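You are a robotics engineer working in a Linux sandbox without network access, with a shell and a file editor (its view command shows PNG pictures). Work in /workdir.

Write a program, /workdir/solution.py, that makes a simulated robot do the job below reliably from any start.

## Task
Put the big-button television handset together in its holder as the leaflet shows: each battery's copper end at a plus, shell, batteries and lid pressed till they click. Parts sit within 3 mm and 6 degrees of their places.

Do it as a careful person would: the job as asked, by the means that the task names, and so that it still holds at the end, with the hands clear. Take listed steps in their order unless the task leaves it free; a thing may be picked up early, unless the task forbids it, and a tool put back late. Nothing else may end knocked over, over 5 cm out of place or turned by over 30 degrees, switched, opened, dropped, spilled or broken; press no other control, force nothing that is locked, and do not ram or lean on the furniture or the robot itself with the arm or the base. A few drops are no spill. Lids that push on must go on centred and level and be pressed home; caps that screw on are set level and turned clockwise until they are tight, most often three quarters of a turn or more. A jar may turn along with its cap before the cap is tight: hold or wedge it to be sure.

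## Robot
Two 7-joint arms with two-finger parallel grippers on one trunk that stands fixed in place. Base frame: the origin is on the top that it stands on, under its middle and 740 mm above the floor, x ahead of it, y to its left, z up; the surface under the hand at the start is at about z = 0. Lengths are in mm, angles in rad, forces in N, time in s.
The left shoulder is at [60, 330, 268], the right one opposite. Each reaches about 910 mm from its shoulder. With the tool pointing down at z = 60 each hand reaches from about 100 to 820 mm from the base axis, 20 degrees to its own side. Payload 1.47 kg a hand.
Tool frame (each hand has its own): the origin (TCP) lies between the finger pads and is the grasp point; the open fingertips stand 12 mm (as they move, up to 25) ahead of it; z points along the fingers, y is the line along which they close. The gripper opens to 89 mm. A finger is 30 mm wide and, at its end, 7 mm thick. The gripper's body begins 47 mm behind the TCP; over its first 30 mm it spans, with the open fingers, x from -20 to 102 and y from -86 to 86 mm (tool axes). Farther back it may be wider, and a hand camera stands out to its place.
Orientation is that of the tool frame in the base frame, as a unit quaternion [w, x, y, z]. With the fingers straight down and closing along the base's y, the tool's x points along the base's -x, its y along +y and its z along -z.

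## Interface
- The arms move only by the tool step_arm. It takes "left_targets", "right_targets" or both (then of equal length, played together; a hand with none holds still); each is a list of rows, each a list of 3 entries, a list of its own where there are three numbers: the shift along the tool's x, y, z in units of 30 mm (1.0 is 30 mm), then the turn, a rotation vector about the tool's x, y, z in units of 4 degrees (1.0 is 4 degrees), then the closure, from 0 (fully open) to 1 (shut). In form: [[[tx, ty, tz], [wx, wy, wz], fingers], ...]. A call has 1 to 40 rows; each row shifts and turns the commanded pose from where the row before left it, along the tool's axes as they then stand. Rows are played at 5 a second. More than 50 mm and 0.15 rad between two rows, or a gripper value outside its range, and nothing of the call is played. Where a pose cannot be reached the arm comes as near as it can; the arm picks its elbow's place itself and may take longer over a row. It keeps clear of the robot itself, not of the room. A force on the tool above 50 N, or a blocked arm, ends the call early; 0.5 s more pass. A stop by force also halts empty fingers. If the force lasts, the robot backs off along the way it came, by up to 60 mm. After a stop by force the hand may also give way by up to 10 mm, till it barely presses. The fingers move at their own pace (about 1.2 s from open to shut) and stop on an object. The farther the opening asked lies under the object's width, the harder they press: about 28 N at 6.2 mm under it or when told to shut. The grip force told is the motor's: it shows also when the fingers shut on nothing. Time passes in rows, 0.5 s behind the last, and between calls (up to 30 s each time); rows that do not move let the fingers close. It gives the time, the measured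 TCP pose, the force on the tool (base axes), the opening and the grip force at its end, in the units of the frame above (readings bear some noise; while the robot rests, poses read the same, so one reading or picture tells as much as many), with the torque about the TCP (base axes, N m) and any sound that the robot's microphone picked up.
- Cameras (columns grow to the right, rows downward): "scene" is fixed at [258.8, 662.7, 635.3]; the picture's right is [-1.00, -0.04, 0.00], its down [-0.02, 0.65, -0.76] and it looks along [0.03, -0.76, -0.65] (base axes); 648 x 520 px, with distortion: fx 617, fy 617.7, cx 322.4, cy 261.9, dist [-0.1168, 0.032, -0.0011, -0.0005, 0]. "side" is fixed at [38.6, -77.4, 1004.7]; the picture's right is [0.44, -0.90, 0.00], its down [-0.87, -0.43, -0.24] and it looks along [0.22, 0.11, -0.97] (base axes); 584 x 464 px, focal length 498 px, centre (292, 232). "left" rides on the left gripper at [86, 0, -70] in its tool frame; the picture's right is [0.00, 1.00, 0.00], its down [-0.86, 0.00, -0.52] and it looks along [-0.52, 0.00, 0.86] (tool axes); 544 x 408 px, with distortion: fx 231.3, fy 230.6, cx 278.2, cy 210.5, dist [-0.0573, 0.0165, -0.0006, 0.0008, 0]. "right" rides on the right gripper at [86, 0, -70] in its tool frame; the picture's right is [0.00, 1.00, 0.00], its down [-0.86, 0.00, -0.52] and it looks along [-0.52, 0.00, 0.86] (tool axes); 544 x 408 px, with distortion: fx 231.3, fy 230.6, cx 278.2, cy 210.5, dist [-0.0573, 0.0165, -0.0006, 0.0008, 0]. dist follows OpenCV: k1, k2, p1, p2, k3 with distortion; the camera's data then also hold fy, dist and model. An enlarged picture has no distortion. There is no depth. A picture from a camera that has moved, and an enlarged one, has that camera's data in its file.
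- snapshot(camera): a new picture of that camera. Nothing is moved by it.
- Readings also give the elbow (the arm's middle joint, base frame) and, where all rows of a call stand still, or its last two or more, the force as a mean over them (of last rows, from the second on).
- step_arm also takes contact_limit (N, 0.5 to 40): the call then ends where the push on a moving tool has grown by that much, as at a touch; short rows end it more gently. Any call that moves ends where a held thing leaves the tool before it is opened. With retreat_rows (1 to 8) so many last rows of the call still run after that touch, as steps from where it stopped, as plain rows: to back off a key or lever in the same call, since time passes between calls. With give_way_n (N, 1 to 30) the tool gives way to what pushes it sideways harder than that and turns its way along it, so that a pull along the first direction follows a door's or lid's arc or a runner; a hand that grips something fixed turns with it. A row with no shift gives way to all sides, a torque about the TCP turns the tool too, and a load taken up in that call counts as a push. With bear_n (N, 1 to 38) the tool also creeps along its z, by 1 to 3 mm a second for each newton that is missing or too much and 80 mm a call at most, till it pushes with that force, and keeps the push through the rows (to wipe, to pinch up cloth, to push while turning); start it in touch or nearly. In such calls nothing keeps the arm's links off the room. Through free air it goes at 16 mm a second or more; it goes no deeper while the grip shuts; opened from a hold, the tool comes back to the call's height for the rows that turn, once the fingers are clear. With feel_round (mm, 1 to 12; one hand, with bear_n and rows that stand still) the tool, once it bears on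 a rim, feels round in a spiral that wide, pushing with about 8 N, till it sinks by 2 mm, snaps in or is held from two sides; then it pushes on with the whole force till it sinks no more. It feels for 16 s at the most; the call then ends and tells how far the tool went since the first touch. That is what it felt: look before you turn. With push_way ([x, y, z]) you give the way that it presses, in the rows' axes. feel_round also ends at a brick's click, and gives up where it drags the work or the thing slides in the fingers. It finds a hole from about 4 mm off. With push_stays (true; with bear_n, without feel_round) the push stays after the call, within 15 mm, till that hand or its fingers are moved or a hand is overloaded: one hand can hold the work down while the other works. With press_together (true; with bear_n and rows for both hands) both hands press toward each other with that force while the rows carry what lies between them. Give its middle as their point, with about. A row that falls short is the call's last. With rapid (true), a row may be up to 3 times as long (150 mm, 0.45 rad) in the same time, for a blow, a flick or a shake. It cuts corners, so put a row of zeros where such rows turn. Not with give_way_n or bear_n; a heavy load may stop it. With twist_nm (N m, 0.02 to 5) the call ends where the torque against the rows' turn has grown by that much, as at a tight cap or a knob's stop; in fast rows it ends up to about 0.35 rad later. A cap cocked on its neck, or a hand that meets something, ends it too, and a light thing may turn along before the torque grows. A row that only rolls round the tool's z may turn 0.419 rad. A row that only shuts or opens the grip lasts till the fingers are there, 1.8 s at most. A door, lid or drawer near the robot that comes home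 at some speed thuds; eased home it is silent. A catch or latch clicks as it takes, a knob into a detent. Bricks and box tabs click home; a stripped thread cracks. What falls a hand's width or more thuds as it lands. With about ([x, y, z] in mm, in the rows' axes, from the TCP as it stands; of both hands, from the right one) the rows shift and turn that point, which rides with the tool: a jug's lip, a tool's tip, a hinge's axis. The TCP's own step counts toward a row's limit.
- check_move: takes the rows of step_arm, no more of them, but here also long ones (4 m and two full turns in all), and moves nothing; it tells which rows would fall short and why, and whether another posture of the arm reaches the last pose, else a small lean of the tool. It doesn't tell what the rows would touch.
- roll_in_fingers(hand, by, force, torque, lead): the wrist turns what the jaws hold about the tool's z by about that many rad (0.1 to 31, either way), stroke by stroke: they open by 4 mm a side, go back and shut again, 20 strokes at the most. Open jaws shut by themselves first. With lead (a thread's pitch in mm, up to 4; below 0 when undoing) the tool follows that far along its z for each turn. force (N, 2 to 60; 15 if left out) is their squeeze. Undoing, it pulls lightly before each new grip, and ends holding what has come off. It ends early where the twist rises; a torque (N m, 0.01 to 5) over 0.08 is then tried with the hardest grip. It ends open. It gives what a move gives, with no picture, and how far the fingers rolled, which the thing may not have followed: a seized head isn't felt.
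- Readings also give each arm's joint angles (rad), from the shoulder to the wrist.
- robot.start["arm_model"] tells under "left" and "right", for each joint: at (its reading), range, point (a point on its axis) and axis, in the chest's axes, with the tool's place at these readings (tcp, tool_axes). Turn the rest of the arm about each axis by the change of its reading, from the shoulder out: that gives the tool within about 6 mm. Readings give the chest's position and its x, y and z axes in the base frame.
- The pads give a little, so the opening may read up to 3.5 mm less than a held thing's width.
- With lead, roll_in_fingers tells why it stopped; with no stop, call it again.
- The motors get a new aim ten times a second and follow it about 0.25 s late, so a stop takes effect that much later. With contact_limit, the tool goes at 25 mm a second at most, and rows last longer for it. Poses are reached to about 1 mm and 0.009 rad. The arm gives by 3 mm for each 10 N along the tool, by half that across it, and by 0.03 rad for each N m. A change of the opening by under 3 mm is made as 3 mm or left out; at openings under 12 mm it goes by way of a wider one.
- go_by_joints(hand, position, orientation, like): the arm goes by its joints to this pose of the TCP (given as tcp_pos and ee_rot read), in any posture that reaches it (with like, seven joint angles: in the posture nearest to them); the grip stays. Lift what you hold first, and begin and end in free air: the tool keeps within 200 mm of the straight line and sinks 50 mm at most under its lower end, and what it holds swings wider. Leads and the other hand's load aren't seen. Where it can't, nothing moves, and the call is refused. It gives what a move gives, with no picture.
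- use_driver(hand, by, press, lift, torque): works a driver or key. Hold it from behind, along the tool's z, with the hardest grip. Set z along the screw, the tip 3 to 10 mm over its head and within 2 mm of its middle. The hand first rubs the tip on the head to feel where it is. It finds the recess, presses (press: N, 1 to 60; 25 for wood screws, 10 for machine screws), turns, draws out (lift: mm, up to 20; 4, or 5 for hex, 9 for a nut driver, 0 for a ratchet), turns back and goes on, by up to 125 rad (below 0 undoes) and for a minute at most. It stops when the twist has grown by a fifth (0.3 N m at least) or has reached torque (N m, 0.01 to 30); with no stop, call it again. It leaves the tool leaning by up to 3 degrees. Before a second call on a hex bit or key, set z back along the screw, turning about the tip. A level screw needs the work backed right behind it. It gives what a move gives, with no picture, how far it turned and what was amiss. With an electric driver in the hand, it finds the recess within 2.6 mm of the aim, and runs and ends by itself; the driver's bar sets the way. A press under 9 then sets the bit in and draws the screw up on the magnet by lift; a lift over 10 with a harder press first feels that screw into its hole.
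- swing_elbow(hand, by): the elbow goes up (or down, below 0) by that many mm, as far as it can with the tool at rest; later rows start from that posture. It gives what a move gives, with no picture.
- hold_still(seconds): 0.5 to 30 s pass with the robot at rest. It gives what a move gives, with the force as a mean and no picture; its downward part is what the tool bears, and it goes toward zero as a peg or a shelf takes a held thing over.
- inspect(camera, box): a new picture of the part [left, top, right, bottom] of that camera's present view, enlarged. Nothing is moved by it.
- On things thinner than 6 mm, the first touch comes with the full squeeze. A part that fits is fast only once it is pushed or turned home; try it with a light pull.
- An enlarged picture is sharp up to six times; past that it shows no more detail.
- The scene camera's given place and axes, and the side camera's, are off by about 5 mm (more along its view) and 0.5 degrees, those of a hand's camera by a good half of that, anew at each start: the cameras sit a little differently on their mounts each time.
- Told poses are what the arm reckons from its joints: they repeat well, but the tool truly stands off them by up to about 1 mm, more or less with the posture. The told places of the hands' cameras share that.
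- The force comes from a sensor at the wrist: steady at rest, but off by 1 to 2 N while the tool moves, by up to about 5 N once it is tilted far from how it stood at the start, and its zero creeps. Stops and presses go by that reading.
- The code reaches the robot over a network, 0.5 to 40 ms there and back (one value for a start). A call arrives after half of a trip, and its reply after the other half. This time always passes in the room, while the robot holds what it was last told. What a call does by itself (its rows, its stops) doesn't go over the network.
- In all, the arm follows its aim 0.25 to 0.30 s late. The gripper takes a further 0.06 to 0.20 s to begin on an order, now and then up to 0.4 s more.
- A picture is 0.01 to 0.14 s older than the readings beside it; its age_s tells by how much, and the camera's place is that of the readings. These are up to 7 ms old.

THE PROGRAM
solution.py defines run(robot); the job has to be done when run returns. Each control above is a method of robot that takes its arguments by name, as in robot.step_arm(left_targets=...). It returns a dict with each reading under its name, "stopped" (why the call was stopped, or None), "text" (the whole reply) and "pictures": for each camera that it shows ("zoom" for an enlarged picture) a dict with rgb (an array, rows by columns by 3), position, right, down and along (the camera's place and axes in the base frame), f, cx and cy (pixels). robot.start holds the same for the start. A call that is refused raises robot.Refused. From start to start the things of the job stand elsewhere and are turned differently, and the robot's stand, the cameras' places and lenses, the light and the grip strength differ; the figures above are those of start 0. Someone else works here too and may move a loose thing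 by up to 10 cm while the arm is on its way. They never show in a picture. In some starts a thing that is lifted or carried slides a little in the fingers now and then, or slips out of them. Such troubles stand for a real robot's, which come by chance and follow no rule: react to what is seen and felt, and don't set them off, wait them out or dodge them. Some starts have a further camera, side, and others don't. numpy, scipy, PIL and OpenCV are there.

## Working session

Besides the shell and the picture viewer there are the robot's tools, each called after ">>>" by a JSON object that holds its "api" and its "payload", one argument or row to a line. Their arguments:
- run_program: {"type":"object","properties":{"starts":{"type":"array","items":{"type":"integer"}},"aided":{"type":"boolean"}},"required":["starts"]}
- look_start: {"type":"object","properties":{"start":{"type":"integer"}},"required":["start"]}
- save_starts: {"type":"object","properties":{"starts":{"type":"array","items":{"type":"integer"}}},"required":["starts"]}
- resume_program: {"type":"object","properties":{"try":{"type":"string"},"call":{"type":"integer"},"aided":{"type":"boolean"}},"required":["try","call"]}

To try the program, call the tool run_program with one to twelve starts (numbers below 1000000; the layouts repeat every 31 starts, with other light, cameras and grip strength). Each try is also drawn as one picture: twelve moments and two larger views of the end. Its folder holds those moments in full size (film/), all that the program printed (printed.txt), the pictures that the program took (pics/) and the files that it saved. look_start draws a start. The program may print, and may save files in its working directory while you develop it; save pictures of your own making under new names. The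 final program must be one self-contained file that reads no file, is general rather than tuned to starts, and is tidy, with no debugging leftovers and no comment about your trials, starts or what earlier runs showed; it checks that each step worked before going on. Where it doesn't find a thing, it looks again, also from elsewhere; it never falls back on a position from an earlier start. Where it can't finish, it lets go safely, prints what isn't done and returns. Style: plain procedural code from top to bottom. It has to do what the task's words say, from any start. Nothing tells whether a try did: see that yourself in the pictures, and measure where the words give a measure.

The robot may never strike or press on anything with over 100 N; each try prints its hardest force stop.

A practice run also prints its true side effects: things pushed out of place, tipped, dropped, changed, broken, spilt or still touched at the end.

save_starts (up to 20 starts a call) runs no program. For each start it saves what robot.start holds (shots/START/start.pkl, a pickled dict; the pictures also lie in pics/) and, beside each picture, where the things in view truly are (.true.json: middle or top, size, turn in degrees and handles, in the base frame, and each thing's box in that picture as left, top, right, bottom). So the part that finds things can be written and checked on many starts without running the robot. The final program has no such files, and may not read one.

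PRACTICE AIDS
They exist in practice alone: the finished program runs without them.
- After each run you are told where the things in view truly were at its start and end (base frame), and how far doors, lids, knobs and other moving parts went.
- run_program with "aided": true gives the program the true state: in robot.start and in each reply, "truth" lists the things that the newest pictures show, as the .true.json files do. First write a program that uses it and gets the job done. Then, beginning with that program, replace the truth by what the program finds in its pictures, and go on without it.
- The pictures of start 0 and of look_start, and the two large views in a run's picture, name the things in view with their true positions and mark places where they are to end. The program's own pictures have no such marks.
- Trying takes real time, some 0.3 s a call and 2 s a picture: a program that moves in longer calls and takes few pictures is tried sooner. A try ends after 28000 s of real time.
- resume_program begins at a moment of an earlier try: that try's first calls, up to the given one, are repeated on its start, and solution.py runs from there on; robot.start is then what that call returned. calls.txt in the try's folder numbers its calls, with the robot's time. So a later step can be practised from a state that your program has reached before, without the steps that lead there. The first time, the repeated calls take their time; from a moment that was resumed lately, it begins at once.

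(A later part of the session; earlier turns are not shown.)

```bash
cd /workdir; cat src/g_work.py src/h_main.py
```

```text
# ---------------------------------------------------------------- taking parts

# A way of taking a part is the hand, its turn against the part and its slant: how far it leans, is set off along the
# fingers' width and is turned off the square. A part that is taken at a slant is set down and taken anew.
SLANTS = sorted((60 * any(slant) + np.dot(np.abs(slant), (1.3, 1, 1)), slant)
                for slant in product((0, 22, -22, 35, -35), (0, 11, -11), (0, 12, -12, 25, -25)))


def grip(part, turn, lean=0, aside=0, skew=0):
    """The hand's pose in the frame of a part that it takes."""
    dip = min(part.patch[turn % 180 // 90] / 2, 15) * np.tan(np.radians(abs(lean)))
    fingertips = hand_pose((part.handle, 0, part.tips + max(dip - 1.9, 0)), turn + skew, lean)
    return fingertips @ pose((aside, 0, -tip_length(part.widths[turn % 180])))


def surroundings(part):
    """The models and frames of the things that stand about a part."""
    things = [(other.model + SLAB * (other.model is BOARD), other.place) for other in job.parts
              if other.name != part.name and other.place is not None]
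    if part.model is BATTERY and 12.5 < part.place[2, 3] < 14 and not part.trail:
        things.append((PEGS, part.place))
    return things + [(BENCH + POSTS, job.bench)]


def covered(points, things):
    """The share of the points that lie in or under one of the things."""
    return np.any([hidden(apply(inv(frame), points), apply(inv(frame), (0, 0, 1e5)), model)
                   for model, frame in things], 0).mean()


def crowding(part, frame, width, spare):
    """How badly other things stand in the way of fingers that come down on a part, open to its width and to spare."""
    shares = []
    for margin in (0, 4):
        edge = (width + spare) / 2 + margin
        fingers = [(x, side * y, tip_length(width) - back) for x in np.linspace(-16 - margin, 16 + margin, 9)
                   for side in (-1, 1) for y, back in ((width / 2 + 1, 0), (edge, 0), (edge + 7, 0), (edge + 12, 10))]
        shares.append(covered(apply(frame, fingers), surroundings(part)))
    return 150 * (shares[0] > 0) + 400 * shares[0] + 200 * shares[1]


def best_way(part):
    """The best way of taking a part and, where it fits several ways round, the best seat."""
    seats = [part.seat @ pose(yaw=turn) for turn in range(0, 360, part.symmetry)]
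    if part.model is LID:
        seats = [min(seats, key=lambda seat: norm(turn_of(inv(part.base.place @ seat) @ part.place)))]
    best, least = None, np.inf
    for (awkwardness, slant), axis, half in product(SLANTS, part.widths, part.faces):
        if awkwardness - 40 > least or (slant[2] and not (part.button or (part.model is BATTERY and axis))):
            continue
        start = part.place @ grip(part, axis + half, *slant)
        failures = [(20, 60)[way[2] == slant] for way in part.failed if way[1] % 180 == axis]
        hindrance = (awkwardness + crowding(part, start, part.widths[axis], part.play) + 0.6 * part.widths[axis]
                     + sum(failures) + 100 * blind(raised(start, 35), part.place[:3, 3]))
        for hand, seat in product(job.mount, seats):
            way, end = (hand, axis + half, slant), part.base.place @ seat @ grip(part, axis + half)
            cost = (hindrance + effort(hand, start) + strain(hand, end) + 60 * (hand != job.hand)
                    + 0.08 * abs(winding(hand, start) - winding(hand, end))
                    + 80 * part.failed.count(way) + 1000 * (way in part.barred) - 40 * (way == part.way))
            if cost < least:
                best, least = (way, seat), cost
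    return best


def plan(part):
    """Settles the way of taking a part. One that lies far back shows that the leaflet ends short of it."""
    x, y, _ = apply(inv(job.bench), part.place[:3, 3])
    if y > 160:
        job.leaflet_end = np.clip(x + 25, job.leaflet_end, -175)
    for _ in range(40):
        part.way, part.seat = best_way(part)
        hand, part.turn, part.slant = part.way
        part.grip, part.width = grip(part, part.turn, *part.slant), part.widths[part.turn % 180]
        use(hand)
        straighten(hand)
        job.closure[hand] = 1 - (part.width + 20) / 89
        if in_reach(hand, raised(part.place @ part.grip, 35), CROSSING, part.place @ part.grip):
            return
        part.barred.append(part.way)


def hover(frame, opening):
    """Takes the empty hand to where its camera shows what lies under that pose."""
    job.closure[job.hand] = 1 - opening / 89
    return go(job.hand, raised(frame, 35), CROSSING)


def locate(part):
    """Takes a close look at a loose part and tells whether it is still there."""
    frame, share = match(close_ups(part, part.place), part, part.place, (-4, 0, 4), 7)
    if share > 0.45:
        part.place = frame
    else:
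        part.failed.append(part.way)
        lose(part, [part.place])
    return part.place is not None


def holding(part):
    """Whether the fingers, told to shut, stand at the part's width."""
    set_opening(job.hand, 0)
    return abs(job.now[job.hand + "_opening"] - part.width) < 3


def grasp(part):
    """Comes down on a part with open fingers and shuts them; tells whether they hold it."""
    hand, goal = job.hand, part.place @ part.grip
    deeper = 2 if part.trail else 0
    job.closure[hand] = 1 - (part.width + part.play) / 89
    creep(hand, backed(goal, -deeper), backed(goal, 14))
    # Fingers that stop a little high still hold a battery by its flat ends, though not by its round sides.
    by_ends = part.model is BATTERY and part.turn % 180 == 90
    if above(hand, backed(goal, -deeper)) > part.shallow + 2 * deeper + 2 * by_ends:
        return False
    squared = part.place @ pose(yaw=part.slant[2])
    part.held = inv(goal) @ squared
    part.held[[0, 2], 3] = (inv(tool(hand)) @ squared)[[0, 2], 3]
    job.load = part
    return holding(part)


def let_go(part):
    if job.closure[job.hand] == 1:
        set_opening(job.hand, max(job.now[job.hand + "_opening"], part.width) + 8)
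    part.held = job.load = None
    lift(job.hand, 30)


def pick_up(part):
    """Takes a part that has been found; tells whether that worked."""
    plan(part)
    if not (part.button or part.trail) and hover(part.base.place @ part.seat @ grip(part, part.turn), 60):
        measure_base(part)
    if hover(raised(part.place, 20 * bool(part.trail)) @ part.grip, part.width + 20):
        if not (part.trail or (locate(part) and best_way(part)[0] == part.way)):
            return False
        if grasp(part):
            return True
        let_go(part)
        lose(part, [part.place])
    part.failed.append(part.way)
    return False


def room_for(part):
    """Points just above the ground, in a part's frame, that cover it and the room for the fingers round it."""
    return list(product(*[np.linspace(-1, 1, 9) * (size / 2 + 30) for size in part.patch], [1 - part.foot]))


def free_spot(part):
    """A place on the bare table where the part is easy to set down and to take."""
    things, room, options = surroundings(part), room_for(part), []
    for x, y in product(np.arange(-200, 80 - part.patch[0] / 2, 20), range(-190, 31, 20)):
        spot = pose(apply(job.bench, (x, y, part.foot)), yaw_of(part.place))
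        cost = 2000 * covered(apply(spot, room), things) + 0.05 * norm((spot - part.place)[:2, 3])
        for turn in range(0, 360, 45 if part.tipping else 360):
            frame, again = spot @ pose(yaw=turn, pitch=part.tipping), spot @ pose(yaw=turn) @ grip(part, part.turn)
            options.append((cost + effort(job.hand, frame @ part.grip) + strain(job.hand, again), frame))
    return min(options, key=lambda option: option[0])[1]


def set_down(part):
    """Sets the held part down on the bare table; if it has been lost, notes where."""
    hand, place = job.hand, free_spot(part)
    goal, drawn_out = place @ inv(part.held), not off_holder(tool(hand) @ part.held)
    if holding(part):
        go(hand, raised(goal, 15), CROSSING)
    if holding(part):
        creep(hand, raised(goal, -5))
        part.place, part.trail = pose((*(tool(hand) - goal)[:2, 3], 0)) @ place, []
    else:
        lose(part, [frame @ part.held for frame in (*job.way, tool(hand)) if norm((frame - tool(hand))[:3, 3]) < 75])
    part.way = None
    part.failed.clear()
    part.barred.clear()
    let_go(part)
    if drawn_out and part.place is not None:
        settle_shell()


def turn_over(part):
    """Takes a tumbled button by the sides of its flange and sets it down a good way nearer to upright."""
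    stem, side = part.place[:3, 2], int(abs(part.place[2, 1]) < abs(part.place[2, 0]))
    across = np.cross(stem, (0, 0, 1))
    if len(part.model[0].corners) == 4:
        across = np.copysign(1, across @ part.place[:3, side]) * part.place[:3, side]
    flange = pose(apply(part.place, (0, 0, 6.6)), np.degrees(np.arctan2(-across[0], across[1])))
    stand_in = copy(part)
    vars(stand_in).update(place=flange, widths={0: part.patch[side]}, handle=-4, tips=-4, foot=10, shallow=0, play=10,
                          faces=(0,), tipping=50)
    if pick_up(stand_in):
        set_down(stand_in)
    lose(part, stand_in.trail or [stand_in.place])


# ---------------------------------------------------------------- putting parts in

def sits_well(part):
    """Looks at the held part and tells whether it sits in the fingers well enough to be put in."""
    frame = tool(job.hand) @ part.held
    pictures, freedom = close_ups(part, frame), (*np.roll((2, 0.4), part.turn % 180 // 90), 0.1, 0.2, 0.2, 0.2)
    seen, share = fit(pictures, part.model, frame, freedom, 2)
    slid = max(fit(pictures, part.model, raised(frame, -by), freedom, 2)[1] for by in (3, 6, 9, 12))
    if part.patch[0] > 100 and share > 0.6:
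        # The fingers centre a part only across its width; a long one shows well where it sits along its length.
        part.held[0, 3] = (inv(tool(job.hand)) @ seen)[0, 3]
        frame = tool(job.hand) @ part.held
    return share > max(slid - 0.17, 0.2) and norm(seen[:3, 3] - frame[:3, 3]) < 1.8


def measure_base(part):
    """Brings the place of what the part goes into up to date, if the camera shows enough of it."""
    base = part.base
    pictures = close_ups(part, base.place @ part.seat, 120)
    for picture in pictures:
        picture.in_front += [(other.model, other.place) for other in job.parts if other.seated and other.base is base]
        if part.held is not None:
            picture.in_front.append((part.model, tool(job.hand) @ part.held))
    model = shell_model() if base is job.shell else base.model
    near, far = [fit(pictures, model, start, (1.5, 1.5, 0.03, 0.02, 0.02, 0.4), 2)
                 for start in (base.place, search(pictures[0], model, [base.place], 4)[0])]
    frame, share = far if far[1] > near[1] + 0.1 else near
    if share > 0.4:
        base.place = frame


def in_seat(part, frame):
    """Whether a part at that frame lies in its seat, or near enough to it to be pressed home."""
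    error, slack = inv(part.base.place @ part.seat) @ frame, 1.8 if part.press else 1
    return norm(error[:3, 3]) < 2.8 * slack and abs(wrap(yaw_of(error), part.symmetry)) < 4.5 and error[2, 2] > 0.985


def seen_seated(part):
    """The frame at which the camera, from where it is, shows a part in its seat, or None."""
    seat = part.base.place @ part.seat
    pictures, freedom = close_ups(part, seat), (2, 2, 0.3, 0.3, 0.3, 3)
    frame, share = fit(pictures, part.model, seat, freedom, 2.5)
    if part.model is BIG or part.model is ROUND:
        # Only its square stem shows how a round button is turned.
        frame, _ = search(pictures[0], part.model[2:3], [frame @ pose(yaw=turn) for turn in range(-44, 46, 2)], 0.5)
        frame, share = fit(pictures, part.model, frame, freedom, 2.5)
    return frame if share >= (0.4 if part.press else 0.6) and in_seat(part, frame) else None


def shows_seated(part):
    """Tells whether a part that has been let go shows in its seat; if not, it counts as lost."""
    part.place = seen_seated(part)
    if part.place is None:
        lose(part, [*part.trail, part.base.place @ part.seat])
    return part.place is not None


def lower_in(part):
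    """Lowers the held part into its seat, feeling for it if need be; tells whether it got there."""
    if part.button:
        measure_base(part)
    hand, home = job.hand, part.base.place @ part.seat @ inv(part.held)
    goal = raised(home, part.release)
    # A button that catches is tried at spots close by, since feeling round would shake those that are already in.
    for attempt in range(7 if part.button else 1):
        aside = pose(0.6 * bool(attempt) * pose(yaw=150 * attempt)[:3, 0])
        if attempt:
            lift(hand, 5)
        creep(hand, aside @ goal, aside @ raised(home, part.entry + 2))
        if above(hand, goal) > part.leeway:
            bear(hand, 6, 5)
        if above(hand, goal) <= part.leeway:
            break
    else:
        bear(hand, 6, 5, feel_round=3)
    if above(hand, goal) < part.leeway + 0.4:
        # The fingers need to be over the shell's rim to open, and a first lift may only take the push off.
        for _ in range(3):
            if part.button and above(hand, goal) < -0.3:
                lift(hand, -above(hand, goal))
        return True
    # A long part that has slid down in the fingers is in all the same, and would take the shell along if drawn out.
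    return part.patch[0] > 100 and seen_seated(part) is not None


def put_in(part):
    """Carries the held part to its seat, lets go of it there and looks at it; if it won't go in, sets it down."""
    clicks = job.clicks
    over = raised(part.base.place @ part.seat, part.entry + 5) @ inv(part.held)
    if go(job.hand, over, CROSSING) and sits_well(part) and (lower_in(part) or job.clicks > clicks):
        let_go(part)
    else:
        set_down(part)
        if part.place is not None:
            return
    hover(part.base.place @ part.seat @ part.grip, part.width + 24)
    shows_seated(part)


def touch(part, spots, turns=(0, 180)):
    """Sets shut fingertips down towards the handiest of these spots of a part; tells whether the hand got there."""
    hand = job.hand
    goals = [hand_pose(spot + (0, 0, 24.3), yaw_of(part.place) + turn)
             for spot, turn in product(apply(part.place, spots), turns)]
    goal = min(goals, key=lambda at: effort(hand, at) + crowding(part, at, 0, 0) + norm((at - part.place)[:2, 3]))
    set_opening(hand, 0)
    if not go(hand, raised(goal, 45), CROSSING):
        return False
    creep(hand, goal, raised(goal, 12))
    return True


def press_home(part, clicks):
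    """Presses on a part with shut fingers; tells whether more than so many clicks have been heard by then."""
    if touch(part, [(0, 0, part.press - 2)]):
        for force in (12, 22, 32):
            bear(job.hand, force, 8)
            if job.clicks > clicks:
                break
        lift(job.hand, 30)
    return job.clicks > clicks


def settle_shell():
    """Presses and stirs the handset down into its holder, since a part that is drawn out of it may lift it."""
    hand, middle = job.hand, [part for part in job.parts if part.seated and abs(part.seat[0, 3]) < 3]
    top = max([17] + [part.seat[2, 3] + solid.top for part in middle for solid in part.model])
    if touch(job.shell, [(2, 0, top - 2)]):
        for radius in (0, 1.5, 2.5, 4):
            ring = [pose(radius * pose(yaw=way)[:3, 0]) @ job.aim[hand] for way in range(0, 360, 30)]
            play(hand, ring + [job.aim[hand]], bear_n=6)
            if above(hand, job.shell.place) < top + tip_length(0) + 0.7:
                break
        lift(hand, 30)


def drag(part):
    """Draws a part that is hemmed in a little way into the clear; the back shell is drawn by its battery bay."""
    things, room = surroundings(part), apply(part.place, room_for(part))
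    shift = min((pose(35 * pose(yaw=way)[:3, 0]) for way in range(0, 360, 30)),
                key=lambda shift: covered(apply(shift, room), things))
    spots = list(product(np.linspace(-0.5, 0.5, 5) * part.patch[0], np.linspace(-0.3, 0.3, 3) * part.patch[1], [0]))
    if touch(part, [(-49.5, 0, 10)]) if part is job.back else touch(part, spots, range(0, 360, 15)):
        start = job.aim[job.hand]
        play(job.hand, [start] * 5 + line(start, shift @ start, 3), bear_n=4, give_way_n=8)
        lift(job.hand, 30)
    part.failed.append(part.failed[-1])
    lose(part, [part.place, shift @ part.place])



# ---------------------------------------------------------------- the job

def begin(robot):
    job.robot, job.now = robot, dict(robot.start)
    job.mount, job.closure, job.bench, job.hand, job.clicks = {}, {"left": 0.0, "right": 0.0}, None, None, 0
    job.leaflet_end, job.load = -300, None
    job.aim = {hand: tool(hand) for hand in SIDE}
    job.shell = thing("front shell", HOLES, None, (196, 56), spots=[(-45, 0), (45, 0)])
    job.parts = handset_parts(job.shell)
    job.back = job.parts[9]
    job.first_views = {name: prepared(picture, name) for name, picture in robot.start["pictures"].items()}
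    for hand in SIDE:
        job.first_views[hand].on_tool = inv(tool(hand)) @ job.first_views[hand].pose


def assemble(part):
    """Takes a part and puts it in; one that lies askew or is hard to get at is first set down in the clear."""
    clicks, presses = job.clicks, 0
    for _ in range(20):
        if part.place is None:
            look_for(part)
        if in_seat(part, part.place) and presses < 2:
            if part.press is None or press_home(part, clicks):
                part.place = part.base.place @ part.seat if part.press else part.place
                part.trail, part.seated = [], True
                return
            presses += 1
            lose(part, [part.place])
        elif len(part.failed) % 4 == 3 and off_holder(part.place):
            drag(part)
        elif part.button and part.place[2, 2] < 0.6:
            turn_over(part)
        elif pick_up(part):
            presses = 0
            if part.trail or any(part.slant):
                set_down(part)
            else:
                put_in(part)
    raise Unfinished(f"the {part.name} would not go in")


def check_buttons(buttons):
    """Looks the buttons over, since putting in one may have nudged another, and sees to any that is out of place."""
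    for heading in (90, 0, 45):
        if buttons and look_down(apply(job.bench, (0, 0, 25)), 190, yaw_of(job.bench) + heading):
            buttons = [part for part in buttons if not shows_seated(part)]
    for part in buttons:
        part.seated = False
        assemble(part)


def plus_ahead(picture, seat):
    """How much brighter the cross stroke of a plus shows at a battery seat's +x end than at the other, -1 to 1."""
    strokes = [[[(end * x, y + along, -5.25) for along in np.linspace(-2.5, 2.5, 6)]
                for x, y in product(np.linspace(13, 17, 9), range(-2, 3))] for end in (1, -1)]
    ahead, behind = sample(picture.smooth, project(picture, apply(seat, strokes))).mean(3).min(2).max(1)
    return (ahead - behind) / (ahead + behind)


def read_marks(batteries):
    """Turns each battery's seat so that the copper end comes to lie at the plus that is printed in the bay."""
    bay = apply(job.back.place, (-49.5, 0, 9))
    for heading in (90, 0, 45):
        if look_down(bay, 150, yaw_of(job.bench) + heading):
            measure_base(batteries[0])
            picture = enlarge(hand_view(job.hand), bay, 80)
            readings = [plus_ahead(picture, job.back.place @ part.seat) for part in batteries]
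            if min(readings) < -0.12 and max(readings) > 0.12:
                for part, reading in zip(batteries, readings):
                    part.seat = part.seat @ pose(yaw=180 * (reading < 0))
                return
    raise Unfinished("the plus marks could not be read")


def withdraw():
    """Sets down what is held and takes the hand clear."""
    if job.load:
        set_down(job.load)
    if job.hand:
        park(job.hand)


def run(robot):
    begin(robot)
    *buttons, board, back, first_battery, second_battery, lid = job.parts
    try:
        find_holder()
        calibrate_hands()
        for part in buttons:
            assemble(part)
        check_buttons(buttons)
        assemble(board)
        assemble(back)
        read_marks([first_battery, second_battery])
        assemble(first_battery)
        assemble(second_battery)
        assemble(lid)
        print("The handset is put together.")
    except (Unfinished, robot.Refused) as trouble:
        print(f"Stopped: {trouble}. Not fitted:", ", ".join(part.name for part in job.parts if not part.seated))
    withdraw()
```

View /workdir/runs/103_start265/film.png

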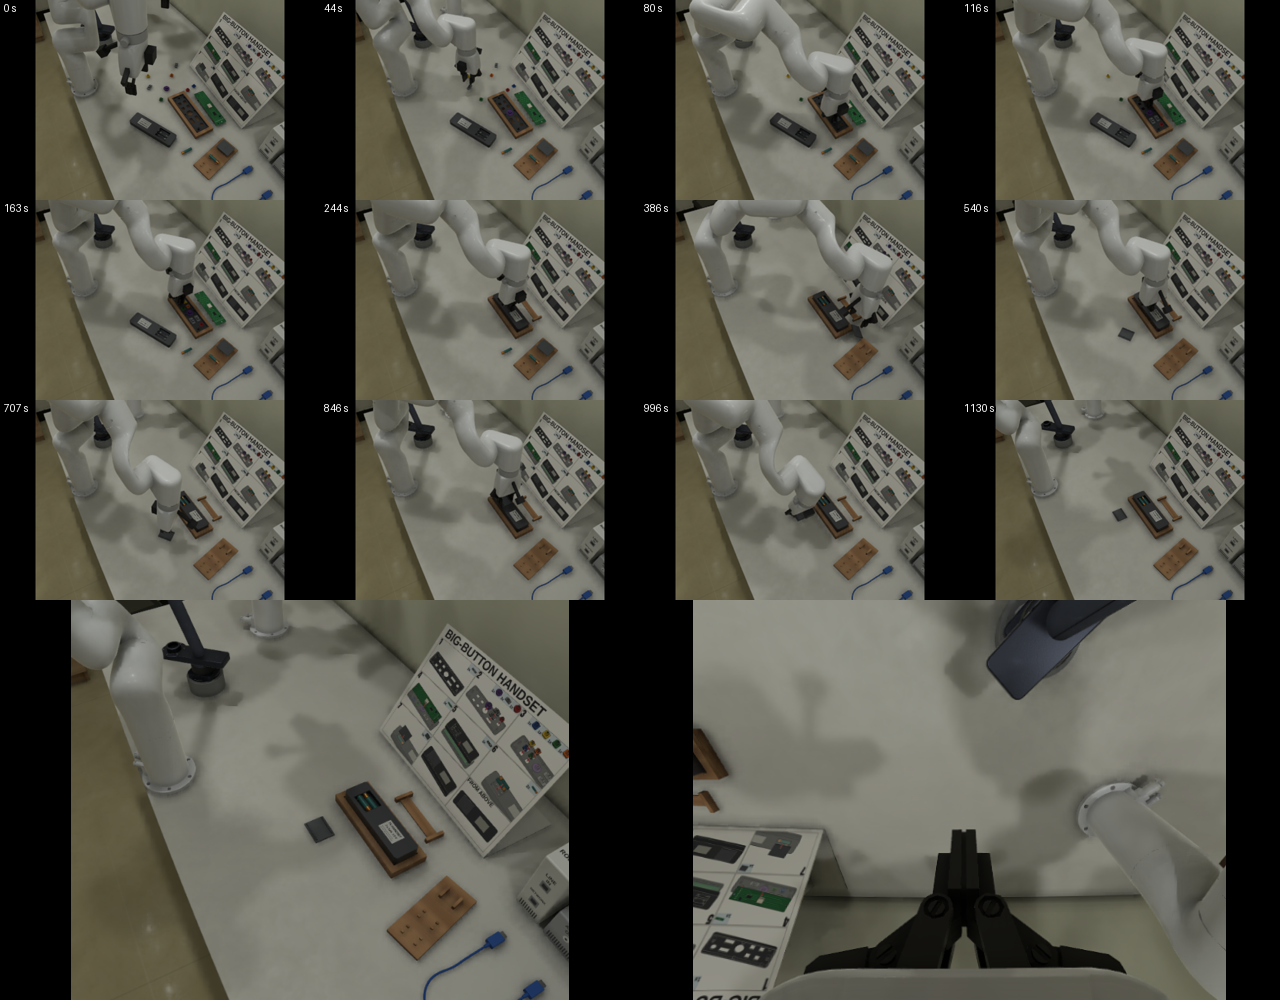

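```bash
cd /workdir; sed -n '250,300p' runs/103_start265/calls.txt | cut -c1-220; ls runs/103_start265/pics | tail -90 | tr '\n' ' '; cat pv.py
```

```text
250 307.6 s step_arm
251 310.7 s step_arm
252 314.3 s step_arm
253 316.4 s step_arm
254 317.8 s step_arm
255 318.3 s check_move
256 319.3 s step_arm
257 319.3 s inspect
258 321.6 s step_arm
259 321.6 s inspect
260 325.0 s step_arm
261 326.9 s step_arm
262 329.2 s step_arm
263 330.8 s step_arm
264 331.5 s step_arm
265 333.1 s step_arm
266 334.4 s step_arm
267 335.8 s step_arm
268 335.8 s inspect
269 335.9 s check_move
270 339.0 s step_arm
271 339.0 s snapshot
272 339.1 s inspect
273 342.3 s inspect
274 345.2 s check_move
275 346.7 s step_arm
276 346.8 s inspect
277 350.0 s check_move
278 351.2 s step_arm
279 355.6 s step_arm
280 357.7 s step_arm
281 359.9 s step_arm
282 361.2 s step_arm
283 361.2 s check_move
284 362.8 s step_arm
285 362.8 s snapshot
286 362.9 s inspect
287 366.1 s check_move
288 367.4 s step_arm
289 367.4 s inspect
290 370.9 s check_move
291 376.2 s step_arm
292 380.4 s step_arm
293 382.6 s step_arm
294 384.3 s step_arm
295 385.7 s step_arm
296 385.7 s check_move
297 386.7 s swing_elbow
298 392.5 s step_arm
299 392.5 s snapshot
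300 392.6 s inspect
389_zoom.json 389_zoom.png 411_zoom.json 411_zoom.png 413_zoom.json 413_zoom.png 417_zoom.json 417_zoom.png 439_zoom.json 439_zoom.png 441_zoom.json 441_zoom.png 445_zoom.json 445_zoom.png 466_zoom.json 466_zoom.png 468_zoom.json 468_zoom.png 473_zoom.json 473_zoom.png 491_zoom.json 491_zoom.png 493_zoom.json 493_zoom.png 497_zoom.json 497_zoom.png 515_zoom.json 515_zoom.png 517_zoom.json 517_zoom.png 521_zoom.json 521_zoom.png 539_zoom.json 539_zoom.png 541_zoom.json 541_zoom.png 545_zoom.json 545_zoom.png 563_zoom.json 563_zoom.png 565_zoom.json 565_zoom.png 569_zoom.json 569_zoom.png 580_zoom.json 580_zoom.png 583_right.json 583_right.png 584_zoom.json 584_zoom.png 587_zoom.json 587_zoom.png 600_zoom.json 600_zoom.png 602_zoom.json 602_zoom.png 607_zoom.json 607_zoom.png 616_zoom.json 616_zoom.png 619_right.json 619_right.png 620_zoom.json 620_zoom.png 623_zoom.json 623_zoom.png 642_zoom.json 642_zoom.png 644_zoom.json 644_zoom.png 647_right.json 647_right.png 648_zoom.json 648_zoom.png 651_zoom.json 651_zoom.png 664_zoom.json 664_zoom.png 666_zoom.json 666_zoom.png 671_zoom.json 671_zoom.png 680_zoom.json 680_zoom.png 683_right.json 683_right.png 684_zoom.json 684_zoom.png 687_zoom.json 687_zoom.png import sys,glob,cv2,numpy as np
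run=f'runs/{sys.argv[1]}'
calls=[l.split() for l in open(f'{run}/calls.txt')]
ins=[int(c[0]) for c in calls if c[3]=='inspect']; zs=sorted(glob.glob(f'{run}/pics/*_zoom.png'))
ims=[]
for n in map(int,sys.argv[2:]):
    n=min(ins,key=lambda k:abs(k-n))
    im=cv2.imread(zs[ins.index(n)]); im=(np.clip(im/255*1.2,0,1)**0.75*255).astype(np.uint8); im=cv2.resize(im,(408,306)); cv2.putText(im,str(n),(5,20),0,0.7,(0,255,255),2); ims.append(im)
while len(ims)%4: ims.append(ims[0]*0)
cv2.imwrite('v/x.jpg',np.vstack([np.hstack(ims[i:i+4]) for i in range(0,len(ims),4)]))
```

```bash
cd /workdir; cat src/a_head.py src/b_motion.py src/bb_models.py
```

```text
import re
from contextlib import suppress
from copy import copy
from itertools import product
from types import SimpleNamespace

import cv2
import numpy as np
from numpy.linalg import inv, norm
from scipy.optimize import least_squares
from scipy.spatial.transform import Rotation

SIDE = {"left": 1, "right": -1}
OTHER = {"left": "right", "right": "left"}
SHOULDER = {"left": np.array([60.0, 330.0]), "right": np.array([60.0, -330.0])}
CAMERA = np.array([86.0, 0.0, -70.0])
CROSSING = 78
HAND_CORNERS = np.array([(x, side * y, z) for side in (-1, 1) for x, y, z in (
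    (110, 20, -55), (110, 20, -95), (20, 65, -47), (-20, 65, -47), (-64, 18, -78), (-45, 45, -200), (45, 45, -200))])
job = SimpleNamespace()


class Unfinished(Exception):
    """The job cannot go on."""


# ---------------------------------------------------------------- poses

def pose(position=(0, 0, 0), yaw=0.0, pitch=0.0):
    """A 4 x 4 pose; the angles are in degrees."""
    out = np.eye(4)
    out[:3, :3] = Rotation.from_euler("ZY", [yaw, pitch], degrees=True).as_matrix()
    out[:3, 3] = position
    return out


def twist(shift=(0, 0, 0), turn=(0, 0, 0)):
    """A 4 x 4 pose from a shift and a rotation vector."""
    out = pose(shift)
    out[:3, :3] = Rotation.from_rotvec(turn).as_matrix()
    return out


def turn_of(frame):
    return Rotation.from_matrix(frame[:3, :3]).as_rotvec()


def yaw_of(frame):
    """The heading of a frame, from its y axis, which pitching leaves alone."""
    return np.degrees(np.arctan2(-frame[0, 1], frame[1, 1]))


def apply(frame, points):
    return np.asarray(points, float) @ frame[:3, :3].T + frame[:3, 3]


def raised(frame, by):
    return pose((0, 0, by)) @ frame


def backed(frame, by):
    """A hand pose drawn back along the fingers."""
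    return frame @ pose((0, 0, -by))


def wrap(degrees, period=360):
    return (degrees + period / 2) % period - period / 2


def hand_pose(position, yaw, lean=0.0):
    """Fingers down, the camera looking towards yaw; a lean of 31 has it look straight down."""
    return pose(position, yaw, 180 + lean)


# ---------------------------------------------------------------- moving

def call(name, **arguments):
    reply = getattr(job.robot, name)(**arguments)
    job.now.update(reply)
    job.clicks += any(sound in str(reply.get("heard")) for sound in ("snap", "click"))
    return reply


def tool(hand):
    w, x, y, z = job.now[hand + "_ee_rot"]
    return twist(job.now[hand + "_tcp_pos"], Rotation.from_quat([x, y, z, w]).as_rotvec())


def rows_through(hand, frames):
    rows = []
    for here, there in zip([job.aim[hand], *frames], frames):
        step = inv(here) @ there
        rows.append([(step[:3, 3] / 30).tolist(), (np.degrees(turn_of(step)) / 4).tolist(), job.closure[hand]])
    return rows


def winding(hand, frame):
    """How far the wrist is wound from the end of its range, in degrees."""
    out = frame[:2, 3] - SHOULDER[hand]
    return (SIDE[hand] * (yaw_of(frame) - np.degrees(np.arctan2(out[1], out[0]))) + 25) % 360 - 25


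def line(start, goal, step, about=0.0):
    """The poses after start on the straight line to goal; it turns the way round that is nearer to about."""
    turn = about + wrap(yaw_of(goal) - yaw_of(start) - about)
    lean = turn_of(inv(pose(yaw=turn) @ start) @ goal)
    shift = goal[:3, 3] - start[:3, 3]
    count = int(max(norm(shift) / step, (abs(np.radians(turn)) + norm(lean)) / 0.14)) + 1
    frames = []
    for part in np.arange(1, count + 1) / count:
        frames.append(pose(yaw=part * turn) @ start @ twist(turn=part * lean))
        frames[-1][:3, 3] = start[:3, 3] + part * shift
    return frames


def path(hand, goals):
    """The poses from where the hand is by way of the goals, turning as the wrist's range allows."""
    frames = [job.aim[hand]]
    wound = np.degrees(job.now[hand + "_joint angles"][6]) + 160
    for goal in goals:
        step = 24 if job.closure[hand] == 1 else 48
        frames += line(frames[-1], goal, step, SIDE[hand] * (winding(hand, goal) - wound))
        wound = winding(hand, goal)
    return frames[1:]


def play(hand, frames, **options):
    """Plays the poses and keeps track of the arm's aim, which the tool follows only to a millimetre."""
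    rows = rows_through(hand, frames)
    for first in range(0, len(rows), 40):
        reply = call("step_arm", **{hand + "_targets": rows[first:first + 40]}, **options)
        if reply["stopped"]:
            break
    error = inv(frames[-1]) @ tool(hand)
    trust = 1 if reply["stopped"] or norm(error[:3, 3]) > 1.6 else 0.35
    job.aim[hand] = frames[-1] @ twist(trust * error[:3, 3], trust * turn_of(error))
    return reply


def intrusion(frame):
    """How deep a hand at that pose is in the room that the table, leaflet, router and wall may take up."""
    if job.bench is None:
        return 0
    x, y, z = apply(inv(job.bench) @ frame, HAND_CORNERS).T
    leaflet = np.min([y - 140 - 0.68 * z, x - job.leaflet_end + 10, 260 - x], 0)
    router = np.min([y - 125, x - 245, 180 - z], 0)
    return max(leaflet.max(), router.max(), y.max() - 310, 30 - z.min(), 0)


def strain(hand, frame):
    """How unwelcome a hand pose is: 0 is easy, and above 100 it is hardly to be had."""
    wrist, corners = apply(frame, (0, 0, -245)), apply(frame, HAND_CORNERS)
    reach = norm(wrist[:2] - SHOULDER[hand])
    stretch = np.hypot(reach - 76, wrist[2] - 268) + 76
    cramped = max(260 + 0.35 * max(frame[2, 3] - 30, 0) - reach, 0)
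    if job.bench is not None and apply(inv(job.bench), (*SHOULDER[hand], 0))[1] > 45:
        cramped *= 3  # the elbow of a folded arm swings out, and this shoulder stands near the wall
    depths = [intrusion(frame), 200 - reach, 185 - norm(wrist[:2] - SHOULDER[OTHER[hand]]),
              *[62 - norm(corners[:, :2] - column, axis=1).min() for column in ((20, 0), *SHOULDER.values())]]
    return cramped + max(stretch - 620, 0) + 0.3 * max(abs(winding(hand, frame) - 140) - 110, 0) + 4 * max(depths)


def effort(hand, frame):
    """The strain of a pose, plus a little for the turn that leads there."""
    return strain(hand, frame) + 0.05 * abs(winding(hand, frame) - winding(hand, tool(hand)))


def twisted(hand):
    """Whether the arm's first and third joints have turned far against each other."""
    return abs(job.now[hand + "_joint angles"][2]) > 1.5


def change_posture(hand, goal, like):
    """Lifts the hand into free air, then takes it by the joints to the goal, in the posture nearest to like."""
    lift(hand, max(170 - tool(hand)[2, 3], 0))
    x, y, z, w = Rotation.from_matrix(goal[:3, :3]).as_quat().tolist()
    with suppress(job.robot.Refused):
        call("go_by_joints", hand=hand, position=[*goal[:2, 3].tolist(), max(float(goal[2, 3]), 170)],
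             orientation=[w, x, y, z], like=like)
        job.aim[hand] = tool(hand)


def straighten(hand):
    """Brings the elbow over the line from the shoulder to the wrist, away from the wall and the joints' limits."""
    if twisted(hand):
        joints = job.now[hand + "_joint angles"]
        change_posture(hand, tool(hand), [joints[0] + joints[2], 0, 0, joints[3], 0, joints[5], joints[6]])
    out = apply(tool(hand), (0, 0, -245))[:2] - SHOULDER[hand]
    if abs(np.linalg.det([out / norm(out), job.now[hand + "_elbow"][:2] - SHOULDER[hand]])) > 45:
        call("swing_elbow", hand=hand, by=300)


def route(hand, goal, height):
    """The way of least strain to the goal, crossing with the TCP at that height or more."""
    here = job.aim[hand]
    start, end = raised(here, max(height - here[2, 3], 0)), raised(goal, max(height - goal[2, 3], 0))
    spots = [start[:3, 3], end[:3, 3]]
    if job.bench is not None:
        spots.append(apply(job.bench, (0, -40, max(start[2, 3], end[2, 3]))))
    paths = []
    for turning in [[], *[[pose(spot - frame[:3, 3]) @ frame for frame in (start, end)] for spot in spots]]:
        goals = [start, *turning, end, goal]
        paths.append(path(hand, [b for a, b in zip([here] + goals, goals) if not np.allclose(a, b)]) + [goal])
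    return min(paths, key=lambda frames: max(strain(hand, frame) for frame in frames) + 0.3 * len(frames))


def in_reach(hand, goal, height, *further):
    """Whether the arm can take its route to the goal and go on to further poses, clear of the robot's body."""
    frames = route(hand, goal, height)
    frames = frames[::len(frames) // 12 + 1]
    reply = job.robot.check_move(**{hand + "_targets": rows_through(hand, [*frames, goal, *further])})
    last_short = re.search(r"(\d+) \(row", reply["text"])
    return last_short is None or int(last_short[1]) <= len(frames)


def go(hand, goal, height=0.0):
    """Takes the hand to the goal, feeling its way where it passes close to things; tells whether it got there."""
    if intrusion(goal) > 45:
        return False
    for _ in range(2):
        straighten(hand)
        job.way = route(hand, goal, height)
        care = {"contact_limit": 10} if max(map(intrusion, job.way)) > 8 else {}
        if play(hand, job.way, **care)["stopped"]:
            return False
        if not twisted(hand):
            break
    return norm(tool(hand)[:3, 3] - goal[:3, 3]) < 4


def slide(hand, goal):
    """A short, straight move."""
    play(hand, line(job.aim[hand], goal, 12) + [goal])


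def lift(hand, by):
    slide(hand, raised(job.aim[hand], by))


def creep(hand, goal, by_way_of=None):
    """Moves gently towards the goal, up to the first touch."""
    frames = [job.aim[hand]] + ([] if by_way_of is None else line(job.aim[hand], by_way_of, 5))
    play(hand, frames[1:] + line(frames[-1], goal, 2) + [goal], contact_limit=4)


def above(hand, frame):
    return tool(hand)[2, 3] - frame[2, 3]


def bear(hand, force, rows, **options):
    """Pushes along the fingers with that force."""
    play(hand, [job.aim[hand]] * rows, bear_n=force, **options)


def set_opening(hand, opening):
    job.closure[hand] = float(np.clip(1 - opening / 89, 0, 1))
    play(hand, [job.aim[hand]])


def viewpoint(point, distance, yaw, lean=0.0, sight=(-0.3, 0, 0.954)):
    """The hand pose that shows the point along that line of sight, given in the tool's axes."""
    frame = hand_pose((0, 0, 0), yaw, lean)
    frame[:3, 3] = point - apply(frame, CAMERA + distance * np.array(sight) / norm(sight))
    return frame


def park(hand):
    """Takes a hand up and out of the other's way."""
    spots = [hand_pose((*(SHOULDER[hand] + 370 * pose(yaw=way)[:2, 0]), 300), way + 30 * SIDE[hand])
             for way in range(-75, 76, 15)]
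    work = apply(job.bench, (0, -40, 0))[:2]
    spot = min(spots, key=lambda frame: strain(hand, frame) - min(norm(frame[:2, 3] - work), 600))
    if norm(tool(hand)[:3, 3] - spot[:3, 3]) > 20:
        go(hand, spot, 200)
    if norm(tool(hand)[:3, 3] - spot[:3, 3]) > 100:
        change_posture(hand, spot, job.robot.start[hand + "_joint angles"])

# ---------------------------------------------------------------- what the things look like
# A model is a list of convex prisms. A prism's tint is the change of colour on crossing its edge inwards.

DARK, LIGHT = (-0.58, -0.58, -0.58), (0.58, 0.58, 0.58)
WOOD, GREY, TEAL, GREEN = (1, 0, -1), (-1, 0, 1), (-1, 0.6, 0.4), (-1, 1, 0)


def prism(corners, top, height=0.0, tint=(0, 0, 0), axes=np.eye(4)):
    return SimpleNamespace(corners=np.array(corners, float), top=top, bottom=top - height, tint=tint, axes=axes)


def oblong(length, width, x=0.0, y=0.0, radius=0.0):
    corners = []
    for quarter, (i, j) in enumerate([(1, 1), (-1, 1), (-1, -1), (1, -1)]):
        for angle in np.pi / 2 * (quarter + np.linspace(0, 1, 6 if radius else 1)):
            corners.append((x + i * (length / 2 - radius) + radius * np.cos(angle),
                            y + j * (width / 2 - radius) + radius * np.sin(angle)))
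    return corners


def disc(diameter, x=0.0, y=0.0):
    return [(x + diameter / 2 * np.cos(a), y + diameter / 2 * np.sin(a)) for a in np.arange(28) * np.pi / 14]


def button(cap, flange, stem):
    return [prism(cap, 6, 4.9), prism(flange, 7.25, 1.25), prism(stem, 15.05, 7.8), prism(disc(5.35), 15.5, tint=DARK)]


SQUARE = button(oblong(12, 12), oblong(16, 16), oblong(8, 8))
ROCKER = button(oblong(26, 11), oblong(30, 15), oblong(14, 8))
ROUND = button(disc(14), disc(18), oblong(8, 8))
BIG = button(disc(24), disc(28), oblong(12, 12))
BOARD = [prism(oblong(184, 48), 1.6, tint=GREEN), prism(oblong(20, 16, -2), 10.6, 9),
         prism(disc(5, 86, -13), 1.6), prism(disc(5, -86), 1.6),
         *[prism(disc(3.3, 75.4, 5.9 * k), 1.6, tint=LIGHT) for k in range(-3, 4)]]
BACK = [prism(oblong(196, 56, radius=7), 20, 20), prism(oblong(50, 30, 40), 20, tint=LIGHT),
        prism(oblong(47, 39, -49.5), 20)]
BATTERY = [prism(disc(10.1), 11.5, 33.2, TEAL, pose(pitch=90)), prism(disc(10.1), 21.7, 10.2, WOOD, pose(pitch=90))]
LID = [prism(oblong(54.7, 44.7), 3, 2.6)]
HOLES = [prism(outline, 16.7, tint=WOOD) for outline in (
    disc(25, 2), oblong(27, 12, 40, 12.5), oblong(27, 12, 40, -12.5), disc(15, 73, 11),
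    *[oblong(13, 13, x, y) for x in (-58, -30) for y in (-12.5, 12.5)])]
RIM = [prism(oblong(190, 3, 0, y), 23, 6) for y in (-26.5, 26.5)] + [
    prism(oblong(3, 50, x), 23, 6) for x in (-96.5, 96.5)]
POSTS = [prism(disc(size, x, y), top, height) for x, y in ((86, -13), (-86, 0))
         for size, top, height in ((8, 27, 10), (4, 32, 5))]
SLAB = [prism(oblong(184, 48), 1.6, 1.6)]
PEGS = [prism(oblong(5, 4, x, y), 0, 5) for x in (-13, 13) for y in (-8, 8)]
MAST = [prism(disc(92), 50, 50), prism(oblong(190, 56, -22), 200, 150)]
BENCH = [prism(oblong(3000, 3000), 0, 50), prism(oblong(222, 82), 17, 17),
         *[prism(oblong(222, 16, 0, y), 23, 6) for y in (-33, 33)],
         *[prism(oblong(16, 82, x), 23, 6) for x in (-103, 103)]]


def thing(name, model, colour, patch, seat=(0, 0, 0), **more):
    """A part of the handset.

    colour, patch: the hue and saturation (None is grey) and the size that it shows from above
    base, seat: the part that it goes into, and where
    button: whether it is one of the buttons, which may tumble and are too small to hide their base
    foot, rest: its height on the bare table, and where it is laid out
    handle, tips, shallow: where along it and how high on it the fingertips go, and how much higher they may stay
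    widths, play: what the fingers close on, by the hand's turn against it, and how much wider they come down
    faces, tipping: which ways round the hand may stand, and how far it tips the part as it sets it down
    entry, release: how far above its seat it begins to go in, and is let go
    leeway: how much higher than that it may be let go
    press: the height of its top, if it has to be pressed till it clicks
    spots: where to look at it closely
    place, held: its frame on the bench and in the hand, while these are known
    trail: the frames near which it may have fallen, and may lie anyhow
    way, failed, barred: the way of taking it that is planned, those that did not work and those out of reach"""
    plain = dict(base=None, button=False, symmetry=360, foot=0.0, rest=0.0, handle=0, shallow=2.2, play=14,
                 faces=(0, 180), tipping=0, entry=6, release=-0.5, leeway=3, press=None, spots=[(0, 0)], place=None,
                 held=None, trail=[], way=None, failed=[], barred=[], seated=False)
    return SimpleNamespace(name=name, model=model, colour=colour, patch=np.array(patch), seat=pose(seat),
                           **{**plain, **more})


def handset_parts(shell):
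    """The parts in the order of the leaflet's steps."""
    key = dict(base=shell, button=True, tips=9.5, shallow=3.3, release=3.2, leeway=0.7)
    stem = dict(key, symmetry=90, widths={0: 8, 90: 8})
    rocker = dict(key, symmetry=180, widths={0: 8, 90: 14})
    back = thing("back shell", BACK, None, (196, 56), (0, 0, 23), base=shell, widths={0: 56}, tips=7, entry=13,
                 press=20, spots=[(-55, 0), (50, 0)])
    cell = dict(base=back, foot=5.25, rest=5.25, widths={0: 10.5, 90: 44}, play=7, tips=-3, shallow=1.6, entry=11,
                release=9.5, leeway=1.5, press=5.25)
    return [
        thing("big button", BIG, (265, 0.55), (28, 28), (2, 0, 11), **dict(stem, widths={0: 12, 90: 12})),
        thing("first rocker", ROCKER, None, (30, 15), (40, 12.5, 11), **rocker),
        thing("second rocker", ROCKER, None, (30, 15), (40, -12.5, 11), **rocker),
        thing("round button", ROUND, (1, 0.7), (18, 18), (73, 11, 11), **stem),
        thing("orange button", SQUARE, (23, 0.83), (16, 16), (-30, 12.5, 11), **stem),
        thing("green button", SQUARE, (127, 0.45), (16, 16), (-30, -12.5, 11), **stem),
        thing("yellow button", SQUARE, (47, 0.88), (16, 16), (-58, 12.5, 11), **stem),
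        thing("blue button", SQUARE, (222, 0.65), (16, 16), (-58, -12.5, 11), **stem),
        thing("circuit board", BOARD, (140, 0.42), (184, 48), (0, 0, 27), base=shell, rest=12, handle=-2,
              widths={0: 16, 90: 20}, tips=3.2, spots=[(-60, 0), (60, 0)]),
        back,
        thing("first battery", BATTERY, (178, 0.42), (33, 10), (-49.5, -7.2, 14.25), **cell),
        thing("second battery", BATTERY, (178, 0.42), (33, 10), (-49.5, 7.2, 14.25), **cell),
        thing("battery lid", LID, None, (55, 45), (-49.5, 0, 20), base=back, symmetry=180, foot=3.7, rest=17.8,
              widths={0: 45, 90: 55}, tips=-1, shallow=1.6, release=0, leeway=2.6, press=3.4)]
```

```bash
cd /workdir; python pv.py 103_start265 228 236 246 257 259 268 272 276 289 303 328 341 343 347 367 373; sed -n '217,270p' runs/103_start265/calls.txt | tr '\n' ';'
```

```text
217 249.2 s check_move;218 252.8 s step_arm;219 252.8 s inspect;220 256.2 s step_arm;221 256.2 s inspect;222 259.8 s step_arm;223 261.2 s step_arm;224 265.1 s step_arm;225 265.1 s inspect;226 266.6 s step_arm;227 267.5 s step_arm;228 268.9 s step_arm;229 269.9 s step_arm;230 269.9 s inspect;231 271.3 s step_arm;232 272.2 s step_arm;233 275.8 s step_arm;234 278.0 s step_arm;235 279.3 s step_arm;236 281.3 s check_move;237 284.4 s step_arm;238 284.4 s inspect;239 289.7 s step_arm;240 289.7 s inspect;241 293.4 s step_arm;242 295.1 s step_arm;243 300.8 s step_arm;244 300.8 s inspect;245 302.3 s step_arm;246 303.4 s step_arm;247 304.8 s step_arm;248 305.7 s step_arm;249 305.7 s inspect;250 307.6 s step_arm;251 310.7 s step_arm;252 314.3 s step_arm;253 316.4 s step_arm;254 317.8 s step_arm;255 318.3 s check_move;256 319.3 s step_arm;257 319.3 s inspect;258 321.6 s step_arm;259 321.6 s inspect;260 325.0 s step_arm;261 326.9 s step_arm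;262 329.2 s step_arm;263 330.8 s step_arm;264 331.5 s step_arm;265 333.1 s step_arm;266 334.4 s step_arm;267 335.8 s step_arm;268 335.8 s inspect;269 335.9 s check_move;270 339.0 s step_arm;
```

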